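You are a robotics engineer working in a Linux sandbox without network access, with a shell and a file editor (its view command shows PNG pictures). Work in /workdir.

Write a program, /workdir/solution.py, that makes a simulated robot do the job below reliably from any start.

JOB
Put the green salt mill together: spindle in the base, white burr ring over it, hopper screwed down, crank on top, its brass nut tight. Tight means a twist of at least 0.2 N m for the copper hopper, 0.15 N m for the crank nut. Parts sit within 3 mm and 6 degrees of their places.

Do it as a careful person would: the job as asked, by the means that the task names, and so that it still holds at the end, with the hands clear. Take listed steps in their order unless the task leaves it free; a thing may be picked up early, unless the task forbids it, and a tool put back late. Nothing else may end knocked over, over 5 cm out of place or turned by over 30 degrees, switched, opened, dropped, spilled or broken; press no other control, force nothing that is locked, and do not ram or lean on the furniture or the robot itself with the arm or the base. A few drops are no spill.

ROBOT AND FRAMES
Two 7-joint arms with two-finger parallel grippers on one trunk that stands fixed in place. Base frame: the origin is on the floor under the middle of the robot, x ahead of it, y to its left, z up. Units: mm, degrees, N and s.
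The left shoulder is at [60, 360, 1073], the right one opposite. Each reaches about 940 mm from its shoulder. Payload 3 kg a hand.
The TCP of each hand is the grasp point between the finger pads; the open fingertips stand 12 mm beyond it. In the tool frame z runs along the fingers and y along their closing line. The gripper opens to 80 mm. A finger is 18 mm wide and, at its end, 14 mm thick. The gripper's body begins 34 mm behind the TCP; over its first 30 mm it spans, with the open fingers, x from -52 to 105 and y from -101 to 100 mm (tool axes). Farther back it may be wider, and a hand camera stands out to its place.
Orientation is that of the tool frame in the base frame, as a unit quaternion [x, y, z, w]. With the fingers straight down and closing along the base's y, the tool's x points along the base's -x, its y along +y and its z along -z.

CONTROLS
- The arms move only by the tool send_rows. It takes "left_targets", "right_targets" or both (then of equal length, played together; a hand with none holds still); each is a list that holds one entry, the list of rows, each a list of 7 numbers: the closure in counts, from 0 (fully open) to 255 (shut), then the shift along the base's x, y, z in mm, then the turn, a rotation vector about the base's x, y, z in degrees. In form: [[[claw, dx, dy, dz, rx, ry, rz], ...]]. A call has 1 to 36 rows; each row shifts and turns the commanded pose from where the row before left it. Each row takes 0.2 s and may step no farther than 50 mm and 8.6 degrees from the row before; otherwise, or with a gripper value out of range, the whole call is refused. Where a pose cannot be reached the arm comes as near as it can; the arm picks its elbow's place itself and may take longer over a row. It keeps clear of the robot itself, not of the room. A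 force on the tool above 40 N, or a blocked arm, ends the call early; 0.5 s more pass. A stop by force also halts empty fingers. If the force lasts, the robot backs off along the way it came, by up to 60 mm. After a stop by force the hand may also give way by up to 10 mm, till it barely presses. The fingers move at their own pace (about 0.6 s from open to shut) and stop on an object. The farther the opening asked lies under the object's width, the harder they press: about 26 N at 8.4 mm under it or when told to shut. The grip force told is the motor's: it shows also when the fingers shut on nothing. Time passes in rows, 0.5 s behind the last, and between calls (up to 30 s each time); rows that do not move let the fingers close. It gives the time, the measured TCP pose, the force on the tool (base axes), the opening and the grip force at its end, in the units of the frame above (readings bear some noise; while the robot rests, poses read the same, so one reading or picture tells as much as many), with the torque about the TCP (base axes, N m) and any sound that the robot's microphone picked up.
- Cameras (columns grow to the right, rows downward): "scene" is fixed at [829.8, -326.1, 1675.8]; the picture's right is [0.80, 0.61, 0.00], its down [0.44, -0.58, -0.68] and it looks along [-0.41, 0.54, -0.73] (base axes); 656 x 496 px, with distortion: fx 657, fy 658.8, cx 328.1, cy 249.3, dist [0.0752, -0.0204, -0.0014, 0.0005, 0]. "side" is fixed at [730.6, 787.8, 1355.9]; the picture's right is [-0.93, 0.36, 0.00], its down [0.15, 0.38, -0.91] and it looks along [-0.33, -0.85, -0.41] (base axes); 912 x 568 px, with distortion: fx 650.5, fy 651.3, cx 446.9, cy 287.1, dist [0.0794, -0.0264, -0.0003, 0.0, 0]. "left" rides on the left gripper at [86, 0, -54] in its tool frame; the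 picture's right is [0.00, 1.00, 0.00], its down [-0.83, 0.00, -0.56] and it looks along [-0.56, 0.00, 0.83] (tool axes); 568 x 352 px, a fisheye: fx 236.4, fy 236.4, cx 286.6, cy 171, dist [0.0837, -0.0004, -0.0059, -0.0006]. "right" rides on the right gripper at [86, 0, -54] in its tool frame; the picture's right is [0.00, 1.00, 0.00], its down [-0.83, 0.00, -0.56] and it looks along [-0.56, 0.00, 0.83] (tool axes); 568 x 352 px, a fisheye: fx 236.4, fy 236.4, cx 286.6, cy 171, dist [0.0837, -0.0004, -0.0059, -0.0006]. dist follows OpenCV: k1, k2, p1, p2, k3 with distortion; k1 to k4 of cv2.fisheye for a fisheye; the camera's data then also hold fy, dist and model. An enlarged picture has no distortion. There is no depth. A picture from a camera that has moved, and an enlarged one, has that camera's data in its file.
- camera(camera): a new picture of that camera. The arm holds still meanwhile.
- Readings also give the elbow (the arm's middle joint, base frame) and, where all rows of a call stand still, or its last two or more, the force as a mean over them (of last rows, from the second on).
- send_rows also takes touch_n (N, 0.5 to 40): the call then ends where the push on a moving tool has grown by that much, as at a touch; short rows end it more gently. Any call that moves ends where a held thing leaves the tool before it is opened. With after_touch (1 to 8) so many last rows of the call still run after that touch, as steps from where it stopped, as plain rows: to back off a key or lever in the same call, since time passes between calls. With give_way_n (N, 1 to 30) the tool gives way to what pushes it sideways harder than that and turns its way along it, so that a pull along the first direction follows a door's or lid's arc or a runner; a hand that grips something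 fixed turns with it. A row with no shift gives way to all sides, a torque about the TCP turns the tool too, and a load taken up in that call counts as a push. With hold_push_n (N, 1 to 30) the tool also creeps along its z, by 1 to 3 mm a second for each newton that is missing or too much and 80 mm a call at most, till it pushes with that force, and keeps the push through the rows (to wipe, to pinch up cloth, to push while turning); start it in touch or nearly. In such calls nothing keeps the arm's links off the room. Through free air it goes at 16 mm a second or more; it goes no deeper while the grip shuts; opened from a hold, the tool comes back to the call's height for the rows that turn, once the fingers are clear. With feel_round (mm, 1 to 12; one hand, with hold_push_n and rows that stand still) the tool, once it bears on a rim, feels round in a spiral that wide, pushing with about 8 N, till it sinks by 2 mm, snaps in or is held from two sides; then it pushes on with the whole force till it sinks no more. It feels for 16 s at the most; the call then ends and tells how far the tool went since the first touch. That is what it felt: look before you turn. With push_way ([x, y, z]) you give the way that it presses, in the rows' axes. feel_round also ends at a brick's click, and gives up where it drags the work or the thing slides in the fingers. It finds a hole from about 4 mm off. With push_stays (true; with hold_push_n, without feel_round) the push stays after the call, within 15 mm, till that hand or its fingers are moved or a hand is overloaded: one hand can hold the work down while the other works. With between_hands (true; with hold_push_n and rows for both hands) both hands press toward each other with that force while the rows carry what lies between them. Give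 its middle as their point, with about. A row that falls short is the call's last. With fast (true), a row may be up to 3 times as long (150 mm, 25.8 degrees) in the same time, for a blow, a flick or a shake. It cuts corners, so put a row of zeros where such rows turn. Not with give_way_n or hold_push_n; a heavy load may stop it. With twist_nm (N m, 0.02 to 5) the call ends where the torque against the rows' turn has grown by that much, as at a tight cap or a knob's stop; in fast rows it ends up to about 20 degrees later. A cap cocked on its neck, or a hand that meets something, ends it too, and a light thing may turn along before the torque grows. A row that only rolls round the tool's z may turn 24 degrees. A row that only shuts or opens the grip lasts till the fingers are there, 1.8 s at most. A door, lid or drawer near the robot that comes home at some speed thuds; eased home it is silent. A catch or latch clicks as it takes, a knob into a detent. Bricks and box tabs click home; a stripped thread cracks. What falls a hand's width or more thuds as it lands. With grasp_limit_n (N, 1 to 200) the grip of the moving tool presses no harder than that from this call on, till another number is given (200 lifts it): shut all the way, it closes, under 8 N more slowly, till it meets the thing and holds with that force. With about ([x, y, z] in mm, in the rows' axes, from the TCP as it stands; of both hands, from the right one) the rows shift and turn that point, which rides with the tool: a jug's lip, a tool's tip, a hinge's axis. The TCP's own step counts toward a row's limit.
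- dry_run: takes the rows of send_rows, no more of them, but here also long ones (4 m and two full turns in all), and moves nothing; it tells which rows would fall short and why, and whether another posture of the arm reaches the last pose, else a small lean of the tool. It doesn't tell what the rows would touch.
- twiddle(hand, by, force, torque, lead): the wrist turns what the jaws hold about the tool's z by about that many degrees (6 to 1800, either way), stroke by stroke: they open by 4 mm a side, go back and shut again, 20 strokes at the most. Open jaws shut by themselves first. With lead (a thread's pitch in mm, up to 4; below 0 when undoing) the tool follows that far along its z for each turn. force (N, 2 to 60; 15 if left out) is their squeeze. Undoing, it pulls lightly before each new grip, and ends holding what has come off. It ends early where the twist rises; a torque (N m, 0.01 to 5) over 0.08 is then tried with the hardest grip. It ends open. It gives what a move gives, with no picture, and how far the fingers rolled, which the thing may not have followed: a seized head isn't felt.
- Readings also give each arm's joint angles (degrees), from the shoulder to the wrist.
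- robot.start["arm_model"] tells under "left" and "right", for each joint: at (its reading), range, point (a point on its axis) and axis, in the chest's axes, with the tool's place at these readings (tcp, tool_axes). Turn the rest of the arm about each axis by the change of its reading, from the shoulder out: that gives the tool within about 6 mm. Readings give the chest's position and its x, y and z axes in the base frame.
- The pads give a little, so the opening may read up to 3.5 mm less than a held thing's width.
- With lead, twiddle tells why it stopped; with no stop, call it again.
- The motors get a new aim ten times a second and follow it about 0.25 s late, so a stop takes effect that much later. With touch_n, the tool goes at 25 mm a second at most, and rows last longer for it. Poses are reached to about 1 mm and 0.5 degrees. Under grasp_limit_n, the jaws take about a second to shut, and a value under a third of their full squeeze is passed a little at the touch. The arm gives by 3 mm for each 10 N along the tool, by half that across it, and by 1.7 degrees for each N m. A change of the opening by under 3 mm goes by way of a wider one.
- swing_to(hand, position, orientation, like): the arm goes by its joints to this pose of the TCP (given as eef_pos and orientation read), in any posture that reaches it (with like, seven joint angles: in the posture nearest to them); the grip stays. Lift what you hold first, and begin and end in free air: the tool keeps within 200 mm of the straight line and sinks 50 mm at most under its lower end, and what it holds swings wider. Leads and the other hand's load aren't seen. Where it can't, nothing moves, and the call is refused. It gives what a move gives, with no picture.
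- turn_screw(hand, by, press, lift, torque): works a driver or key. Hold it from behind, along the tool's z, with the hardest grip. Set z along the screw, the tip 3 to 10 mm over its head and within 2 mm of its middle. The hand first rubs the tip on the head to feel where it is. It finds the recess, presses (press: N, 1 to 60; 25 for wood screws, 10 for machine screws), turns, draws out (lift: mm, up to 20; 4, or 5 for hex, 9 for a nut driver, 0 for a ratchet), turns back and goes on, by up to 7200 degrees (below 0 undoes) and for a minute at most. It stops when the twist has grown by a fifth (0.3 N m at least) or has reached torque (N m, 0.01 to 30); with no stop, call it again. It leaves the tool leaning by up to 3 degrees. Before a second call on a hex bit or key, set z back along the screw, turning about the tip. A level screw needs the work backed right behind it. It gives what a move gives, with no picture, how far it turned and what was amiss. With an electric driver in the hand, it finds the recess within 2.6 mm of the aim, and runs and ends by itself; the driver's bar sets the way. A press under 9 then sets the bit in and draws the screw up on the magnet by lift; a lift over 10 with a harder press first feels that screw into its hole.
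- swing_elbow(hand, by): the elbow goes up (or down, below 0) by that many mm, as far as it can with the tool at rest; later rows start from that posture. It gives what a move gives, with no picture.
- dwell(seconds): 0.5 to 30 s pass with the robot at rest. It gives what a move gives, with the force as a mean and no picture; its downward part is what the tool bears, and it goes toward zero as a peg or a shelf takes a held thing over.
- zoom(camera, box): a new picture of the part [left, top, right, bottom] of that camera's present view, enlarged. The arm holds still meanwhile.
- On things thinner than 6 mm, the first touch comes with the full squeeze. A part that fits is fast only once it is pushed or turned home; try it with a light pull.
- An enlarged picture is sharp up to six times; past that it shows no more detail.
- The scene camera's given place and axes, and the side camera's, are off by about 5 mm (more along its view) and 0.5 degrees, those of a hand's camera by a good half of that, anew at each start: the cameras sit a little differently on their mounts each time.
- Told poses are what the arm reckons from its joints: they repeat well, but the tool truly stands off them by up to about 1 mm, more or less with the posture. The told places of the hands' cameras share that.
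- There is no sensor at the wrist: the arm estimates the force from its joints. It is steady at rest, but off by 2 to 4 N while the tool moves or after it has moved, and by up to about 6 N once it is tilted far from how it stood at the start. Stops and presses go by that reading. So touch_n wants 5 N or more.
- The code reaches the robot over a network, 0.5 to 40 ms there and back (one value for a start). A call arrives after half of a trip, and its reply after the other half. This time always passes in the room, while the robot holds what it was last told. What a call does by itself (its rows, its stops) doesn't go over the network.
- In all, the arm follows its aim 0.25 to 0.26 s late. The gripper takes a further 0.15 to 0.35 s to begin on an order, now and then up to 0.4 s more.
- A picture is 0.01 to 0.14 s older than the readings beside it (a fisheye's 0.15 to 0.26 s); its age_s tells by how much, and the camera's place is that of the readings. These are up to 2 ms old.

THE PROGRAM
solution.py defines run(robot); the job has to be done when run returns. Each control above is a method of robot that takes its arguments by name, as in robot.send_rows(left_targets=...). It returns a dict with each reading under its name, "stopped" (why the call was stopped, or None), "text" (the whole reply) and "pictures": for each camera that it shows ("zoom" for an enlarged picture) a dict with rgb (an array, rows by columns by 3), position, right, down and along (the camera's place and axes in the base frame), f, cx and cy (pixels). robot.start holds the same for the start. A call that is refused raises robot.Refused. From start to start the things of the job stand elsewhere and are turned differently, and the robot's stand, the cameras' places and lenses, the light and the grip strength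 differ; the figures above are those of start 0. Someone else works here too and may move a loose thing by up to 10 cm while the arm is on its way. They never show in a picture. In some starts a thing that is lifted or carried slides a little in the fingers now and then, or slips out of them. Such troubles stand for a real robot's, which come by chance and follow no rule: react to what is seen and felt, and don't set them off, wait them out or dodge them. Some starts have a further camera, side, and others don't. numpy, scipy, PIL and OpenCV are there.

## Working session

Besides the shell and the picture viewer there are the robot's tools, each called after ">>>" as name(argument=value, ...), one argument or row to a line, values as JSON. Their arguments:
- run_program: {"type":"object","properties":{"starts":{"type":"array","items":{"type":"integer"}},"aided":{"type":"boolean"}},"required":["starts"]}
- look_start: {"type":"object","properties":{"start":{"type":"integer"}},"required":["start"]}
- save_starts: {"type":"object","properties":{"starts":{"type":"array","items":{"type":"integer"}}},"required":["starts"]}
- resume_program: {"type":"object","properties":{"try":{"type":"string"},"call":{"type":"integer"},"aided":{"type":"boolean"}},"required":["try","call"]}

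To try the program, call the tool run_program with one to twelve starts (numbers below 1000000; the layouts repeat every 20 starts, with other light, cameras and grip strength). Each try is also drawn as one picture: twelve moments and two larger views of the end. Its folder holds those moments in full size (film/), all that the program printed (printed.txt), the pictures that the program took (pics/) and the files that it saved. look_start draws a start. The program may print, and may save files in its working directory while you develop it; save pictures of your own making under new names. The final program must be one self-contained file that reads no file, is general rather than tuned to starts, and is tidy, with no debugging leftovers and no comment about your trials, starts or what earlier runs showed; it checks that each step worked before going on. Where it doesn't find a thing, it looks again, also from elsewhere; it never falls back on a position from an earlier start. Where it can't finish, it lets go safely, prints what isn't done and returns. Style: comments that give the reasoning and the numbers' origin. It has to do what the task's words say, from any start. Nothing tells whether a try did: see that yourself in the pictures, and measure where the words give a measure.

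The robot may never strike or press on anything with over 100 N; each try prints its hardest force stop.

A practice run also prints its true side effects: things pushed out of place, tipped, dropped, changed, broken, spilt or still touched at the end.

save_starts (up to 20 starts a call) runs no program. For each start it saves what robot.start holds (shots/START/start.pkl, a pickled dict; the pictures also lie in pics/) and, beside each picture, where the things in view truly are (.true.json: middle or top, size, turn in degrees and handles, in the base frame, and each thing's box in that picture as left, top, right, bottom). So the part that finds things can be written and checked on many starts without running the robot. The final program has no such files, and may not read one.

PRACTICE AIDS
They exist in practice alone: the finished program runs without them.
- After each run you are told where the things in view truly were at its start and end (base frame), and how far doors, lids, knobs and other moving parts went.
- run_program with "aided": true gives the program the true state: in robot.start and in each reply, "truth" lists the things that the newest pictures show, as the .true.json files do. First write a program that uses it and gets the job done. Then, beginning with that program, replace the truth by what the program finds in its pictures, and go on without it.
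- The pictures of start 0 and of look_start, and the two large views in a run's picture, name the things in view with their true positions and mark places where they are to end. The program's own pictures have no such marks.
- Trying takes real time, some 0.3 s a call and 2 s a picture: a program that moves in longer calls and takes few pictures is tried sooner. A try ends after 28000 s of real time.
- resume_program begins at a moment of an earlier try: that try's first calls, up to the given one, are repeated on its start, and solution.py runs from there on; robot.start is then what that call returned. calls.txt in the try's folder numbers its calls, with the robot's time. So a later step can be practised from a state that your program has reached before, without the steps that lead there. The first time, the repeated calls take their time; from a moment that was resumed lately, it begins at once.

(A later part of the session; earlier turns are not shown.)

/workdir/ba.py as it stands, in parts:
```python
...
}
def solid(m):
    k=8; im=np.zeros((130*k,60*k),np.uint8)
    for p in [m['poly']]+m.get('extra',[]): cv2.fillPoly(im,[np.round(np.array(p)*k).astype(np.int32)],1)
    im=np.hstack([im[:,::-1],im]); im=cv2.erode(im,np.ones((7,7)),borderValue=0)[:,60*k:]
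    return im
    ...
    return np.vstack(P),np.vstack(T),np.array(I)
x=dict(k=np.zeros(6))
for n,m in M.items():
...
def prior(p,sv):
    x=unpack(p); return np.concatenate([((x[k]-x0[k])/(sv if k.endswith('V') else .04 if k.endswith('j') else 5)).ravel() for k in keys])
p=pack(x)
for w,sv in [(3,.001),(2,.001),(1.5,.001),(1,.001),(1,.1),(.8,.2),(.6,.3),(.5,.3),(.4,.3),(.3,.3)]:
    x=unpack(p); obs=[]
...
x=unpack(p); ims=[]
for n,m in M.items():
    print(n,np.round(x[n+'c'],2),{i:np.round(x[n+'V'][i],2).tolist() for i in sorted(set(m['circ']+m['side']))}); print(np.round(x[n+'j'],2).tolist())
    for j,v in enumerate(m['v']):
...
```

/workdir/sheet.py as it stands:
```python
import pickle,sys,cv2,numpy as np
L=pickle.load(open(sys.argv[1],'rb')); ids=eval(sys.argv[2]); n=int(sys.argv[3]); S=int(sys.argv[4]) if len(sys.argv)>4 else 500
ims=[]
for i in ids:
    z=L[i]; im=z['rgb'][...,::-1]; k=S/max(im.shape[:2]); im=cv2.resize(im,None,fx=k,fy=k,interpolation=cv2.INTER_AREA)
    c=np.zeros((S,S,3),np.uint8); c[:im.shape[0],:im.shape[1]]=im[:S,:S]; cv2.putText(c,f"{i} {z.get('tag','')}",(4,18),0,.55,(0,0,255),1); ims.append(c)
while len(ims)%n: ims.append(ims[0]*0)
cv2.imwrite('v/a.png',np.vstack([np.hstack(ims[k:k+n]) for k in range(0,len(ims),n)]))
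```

View /workdir/v/a.png

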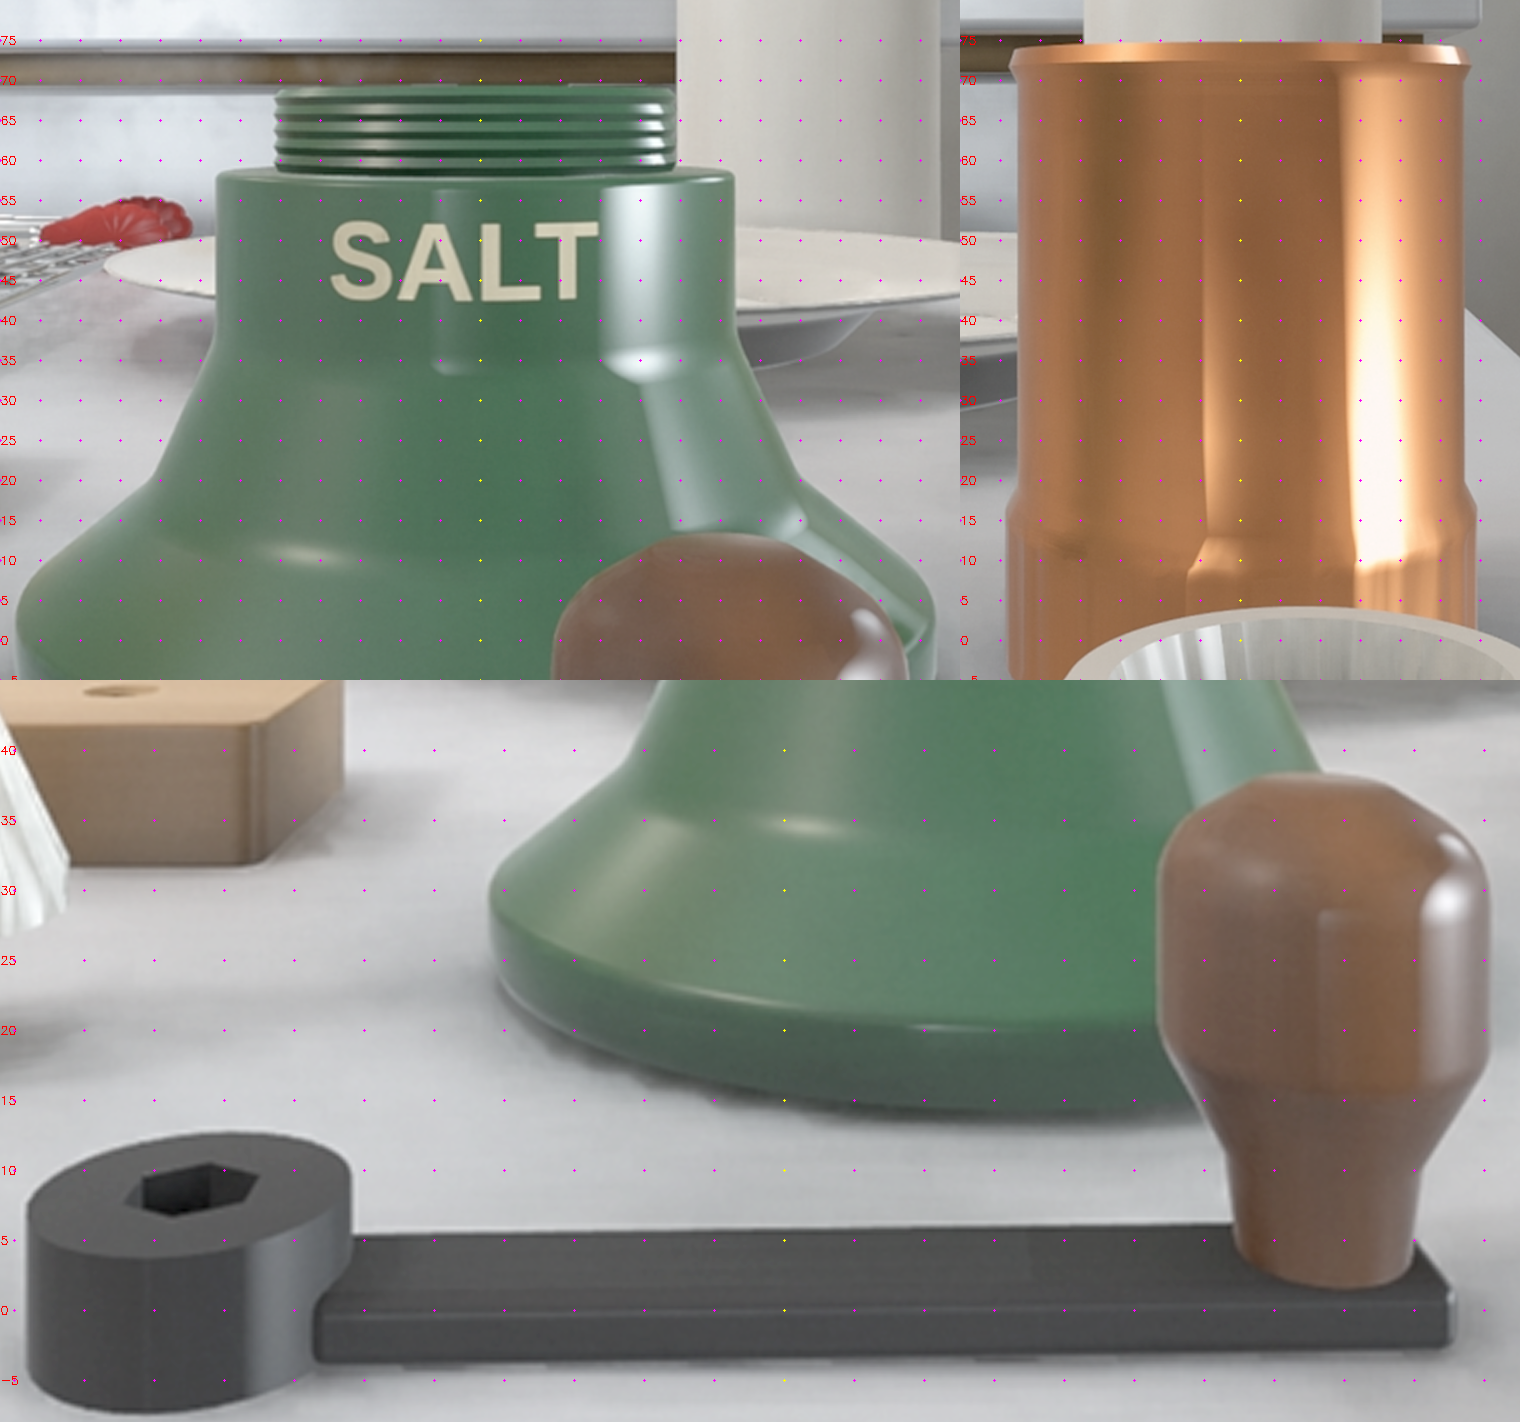

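```bash
cd /workdir; python3 - <<'E'
s=open('ba.py').read()
a=s.index("M={"); b=s.index("def solid")
s=s[:a]+'''G=pickle.load(open('geo.pkl','rb')); g=lambda t:[z for z in G if z['tag']==t]
M={
'base':dict(c=[527,154],poly=[(0,0),(54,0),(55,1),(55,8),(40,22),(32,40),(32,57.5),(31.5,58),(25,58),(25,69),(24,70),(21,70),(21,48),(5.5,48),(4.3,47),(4.3,36),(0,36)],circ=[2,3,6,9,11,12,13,14],side=[5],views=g('base')),
'ring':dict(c=[514,5],poly=[(15.5,0),(19,0),(20,1),(20,21),(19.2,22),(16,22),(13,10)],circ=[2,3,4,5],side=[2],views=g('ring')),
'hopper':dict(c=[589,11],poly=[(25.5,0),(29,0),(29,17),(27.5,20),(27.5,71),(28.6,72.5),(27.8,74),(26,74),(26,30),(16,14),(25.5,12)],extra=[[(6.5,74),(10.5,74),(10.5,72),(8,72),(8,62),(6.5,62)]],circ=[1,5,6,7,11,12],side=[1,3],views=g('hopper')),
'nut':dict(c=[603,340],poly=[(0,0),(12,0),(12,12),(7,17),(0,17)],circ=[1,2,3],side=[1],views=g('nut')),
'spindle':dict(c=[494,262],poly=[(0,0),(3,0),(4,1),(4,12),(15,12),(15,14),(7.5,33),(6,33),(6,97),(4,97),(4,107),(3,107),(3,116),(2,117),(0,117)],circ=[4,8,13],side=[2,7],views=g('spindle')),
}
'''+s[b:]
s=s.replace("x=dict(k=np.zeros(6))","x=dict(k=np.array([-1.1,2.5,1.2,0,0,0]))").replace(".04 if k.endswith('j')",".03 if k.endswith('j')")
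s=s.replace("[(3,.001),(2,.001),(1.5,.001),(1,.001),(1,.1),(.8,.2),(.6,.3),(.5,.3),(.4,.3),(.3,.3)]","[(1.5,.001),(1,.001),(1,.1),(.8,.2),(.6,.3),(.6,.3),(.5,.3),(.5,.3),(.4,.3),(.4,.3),(.3,.3),(.3,.3)]")
s=s.replace("print(np.round(x[n+'j'],2).tolist())","print(np.round(x[n+'j'].std(0),2).tolist())")
open('ba.py','w').write(s)
E
time python3 ba.py; python3 sheet.py v/o.pkl "[0,8,11,14,19,24,29,30,35]" 3 568
```

```text
1.5 2.0011717943057596 [-1.13  2.47  1.06 -0.03 -0.06 -0.1 ]
1 1.2488418542174389 [-1.21  2.21  1.01  0.02 -0.09 -0.14]
1 0.9778211438045099 [-1.24  1.84  1.11  0.09 -0.12 -0.16]
0.8 0.7349625047993709 [-1.18  1.54  1.11  0.16 -0.12 -0.16]
0.6 0.48065542592493765 [-1.1   1.44  1.09  0.18 -0.11 -0.16]
0.6 0.4703929925550818 [-1.07  1.38  1.1   0.18 -0.11 -0.16]
0.5 0.43780790966198224 [-1.06  1.34  1.09  0.19 -0.11 -0.16]
0.5 0.41700986679056845 [-1.06  1.33  1.07  0.19 -0.11 -0.17]
0.4 0.40840199100052726 [-1.07  1.31  1.06  0.19 -0.11 -0.17]
0.4 0.42382489874060164 [-1.06  1.3   1.05  0.19 -0.11 -0.17]
0.3 0.42190549952531725 [-1.06  1.28  1.03  0.19 -0.11 -0.17]
0.3 0.4237368047792689 [-1.05  1.26  1.02  0.19 -0.11 -0.17]
base [526.65 154.23] {2: [54.71, 1.01], 3: [54.93, 8.94], 5: [31.94, 40.0], 6: [31.9, 58.74], 9: [25.04, 68.64], 11: [21.21, 70.41], 12: [21.31, 47.77], 13: [5.5, 47.77], 14: [4.32, 47.29]}
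[0.04, 0.03, 0.02]
ring [513.54   5.05] {2: [19.98, 1.22], 3: [19.98, 21.17], 4: [19.26, 22.2], 5: [15.92, 22.19]}
[0.06, 0.11, 0.03]
hopper [588.52  10.62] {1: [28.99, 0.17], 3: [27.44, 20.0], 5: [28.43, 72.06], 6: [27.76, 74.09], 7: [25.71, 74.13], 11: [6.61, 74.11], 12: [10.53, 74.11]}
[0.06, 0.06, 0.06]
nut [602.36 340.57] {1: [11.98, 0.85], 2: [12.0, 12.1], 3: [6.99, 17.12]}
[0.04, 0.08, 0.01]
spindle [494.06 262.57] {2: [4.0, 1.0], 4: [15.13, 13.49], 7: [6.06, 33.0], 8: [6.03, 97.58], 13: [2.0, 116.63]}
[0.04, 0.02, 0.03]
37
real	0m32.208s
user	0m34.636s
sys	0m0.483s
```

View /workdir/v/a.png

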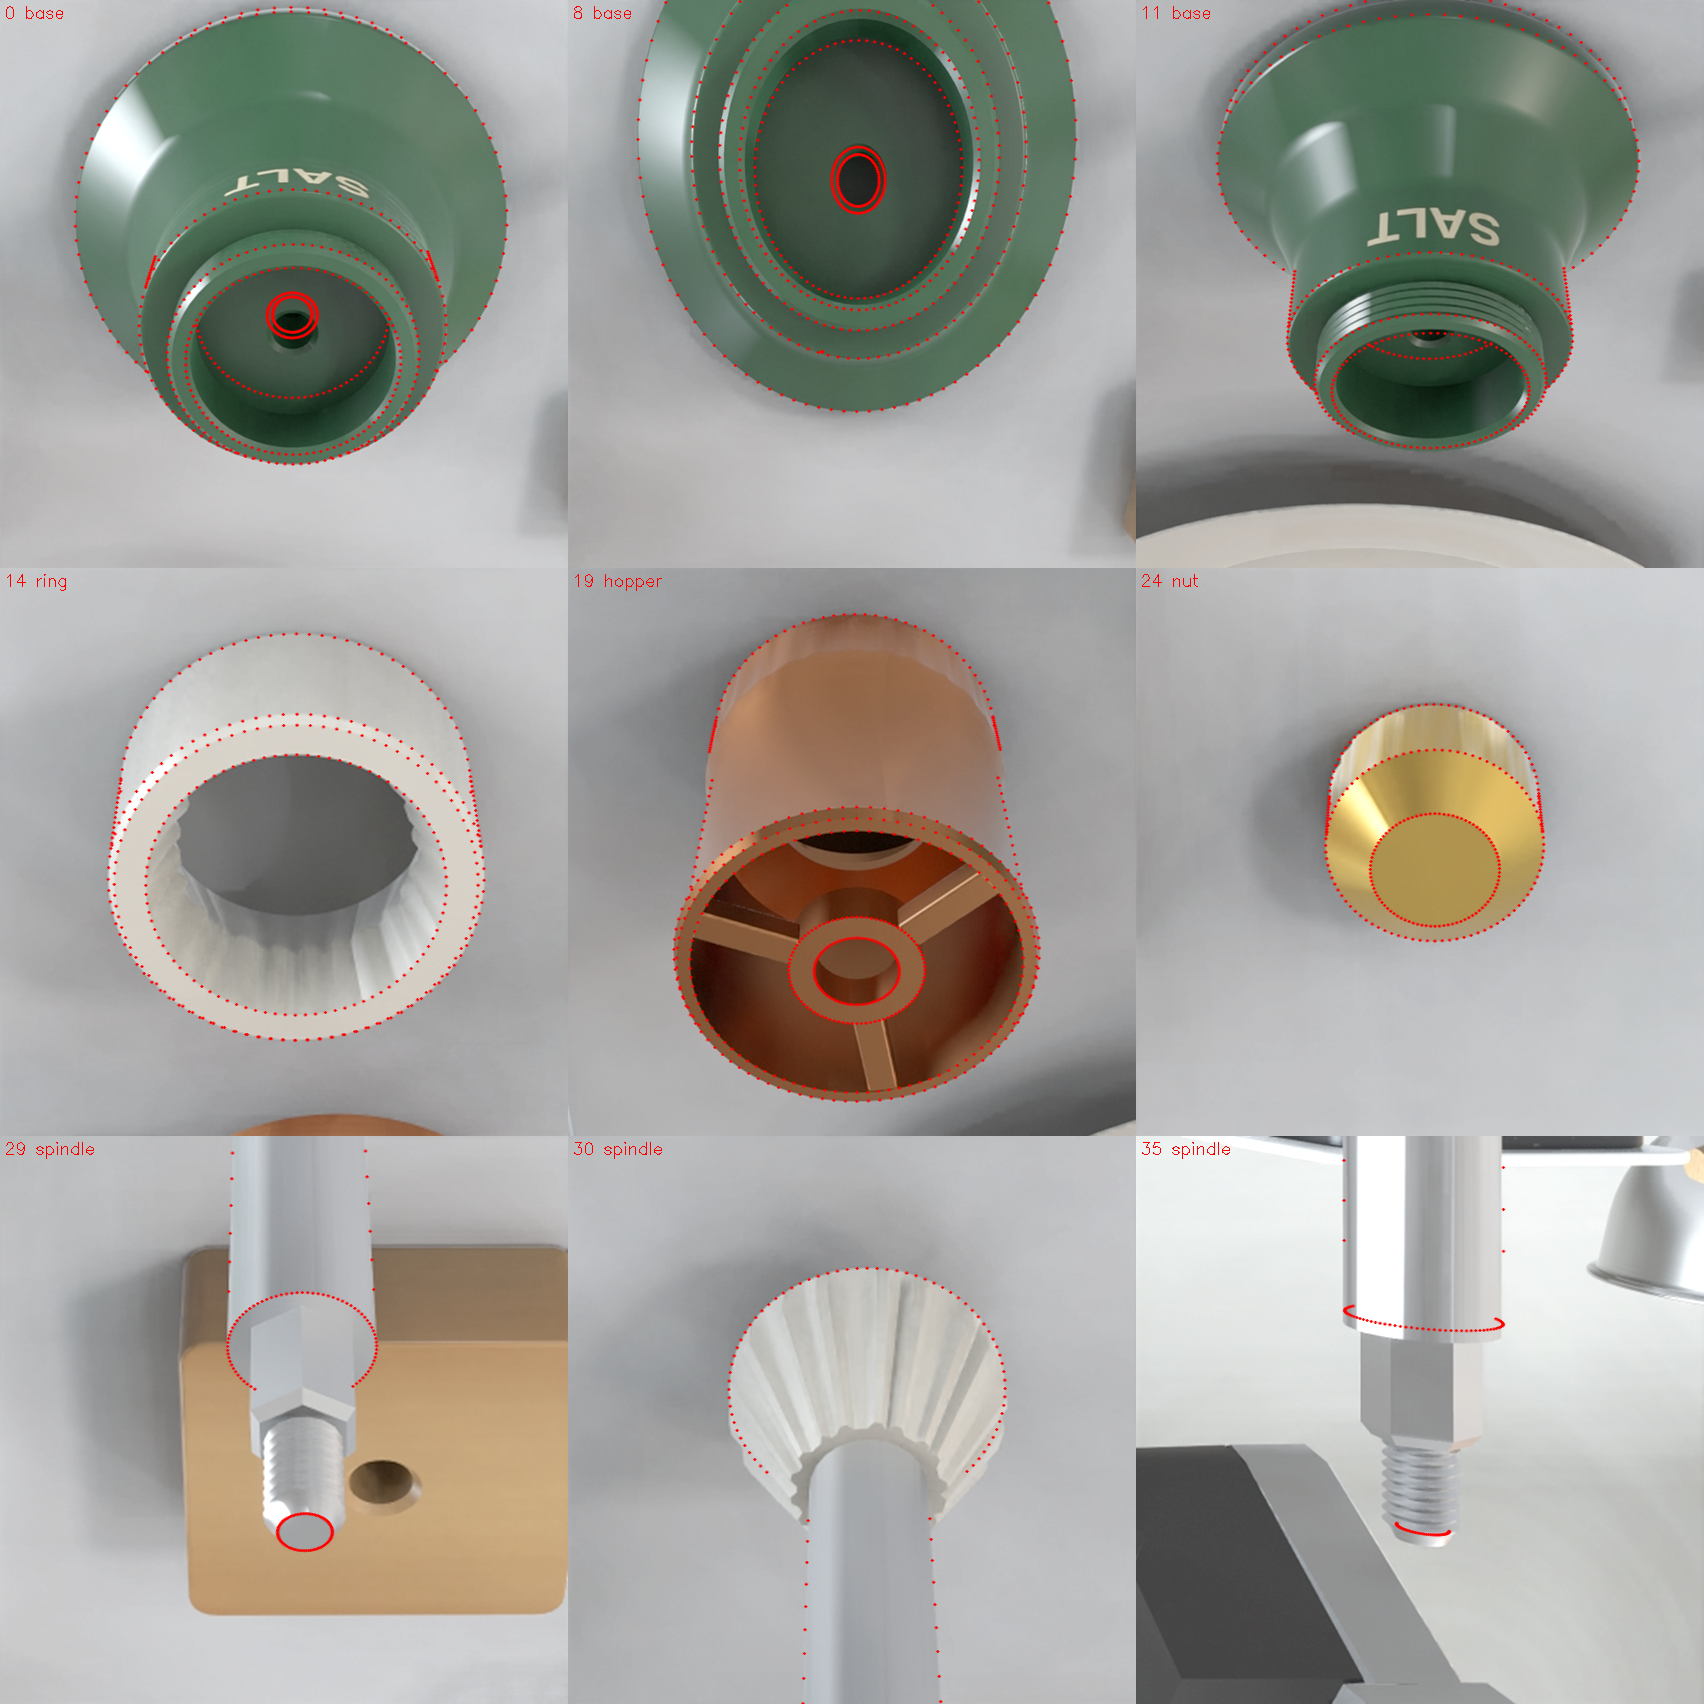

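```bash
cd /workdir; python3 - <<'E'
s=open('ba.py').read()
s=s.replace("poly=[(0,0),(54,0),(55,1),(55,8),(40,22),(32,40),(32,57.5),(31.5,58),(25,58),(25,69),(24,70),(21,70),(21,48),(5.5,48),(4.3,47),(4.3,36),(0,36)],circ=[2,3,6,9,11,12,13,14]","poly=[(0,0),(54,0),(55,1),(55,9),(40,22),(32,40),(32,58.5),(31.5,59),(25,59),(25,68.7),(24,70),(21.3,70),(20.5,69),(20.5,56),(5.5,56),(4.3,54.8),(4.3,36),(0,36)],circ=[2,3,6,9,10,11,12,13,14,15]")
s=s.replace("k=np.array([-1.1,2.5,1.2,0,0,0])","k=np.array([-1.05,1.26,1.02,.19,-.11,-.17])").replace("[(1.5,.001),(1,.001),(1,.1),(.8,.2),(.6,.3),(.6,.3),","[(.8,.001),(.6,.1),(.6,.3),")
open('ba.py','w').write(s)
E
python3 ba.py | tail -12; python3 sheet.py v/o.pkl "[0,8,11]" 3 568; cp v/a.png v/b.png; python3 sheet.py runs/005_start0/log.pkl "[28,29,30]" 3 640; python3 - <<'E'
import cv2,numpy as np
a=cv2.imread('/workdir/v/a.png');b=cv2.imread('/workdir/v/b.png'); a=(255*(a/255)**.6).astype(np.uint8)
cv2.imwrite('/workdir/v/a.png',np.vstack([np.pad(b,((0,0),(0,a.shape[1]-b.shape[1]),(0,0))),a]))
E
```

```text
0.3 0.2715468894405524 [-0.86  0.94  0.81  0.2  -0.12 -0.17]
base [526.24 154.42] {2: [54.61, 0.75], 3: [54.87, 9.26], 5: [31.94, 40.0], 6: [31.9, 59.07], 9: [25.02, 68.91], 10: [23.97, 69.93], 11: [21.47, 69.96], 12: [20.41, 68.9], 13: [20.48, 55.85], 14: [5.45, 55.98], 15: [4.31, 54.89]}
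[0.07, 0.08, 0.05]
ring [513.34   5.24] {2: [20.0, 1.02], 3: [20.0, 20.97], 4: [19.28, 21.99], 5: [15.94, 21.98]}
[0.05, 0.11, 0.04]
hopper [588.24  10.84] {1: [28.98, -0.01], 3: [27.45, 20.0], 5: [28.44, 71.87], 6: [27.78, 73.94], 7: [25.73, 73.97], 11: [6.61, 73.97], 12: [10.53, 73.98]}
[0.07, 0.07, 0.06]
nut [602.05 340.78] {1: [11.98, 0.87], 2: [12.0, 12.08], 3: [6.99, 17.11]}
[0.05, 0.08, 0.01]
spindle [493.71 262.75] {2: [3.97, 1.0], 4: [15.12, 13.1], 7: [6.06, 33.0], 8: [6.02, 97.64], 13: [2.0, 116.71]}
[0.05, 0.02, 0.01]
37
```

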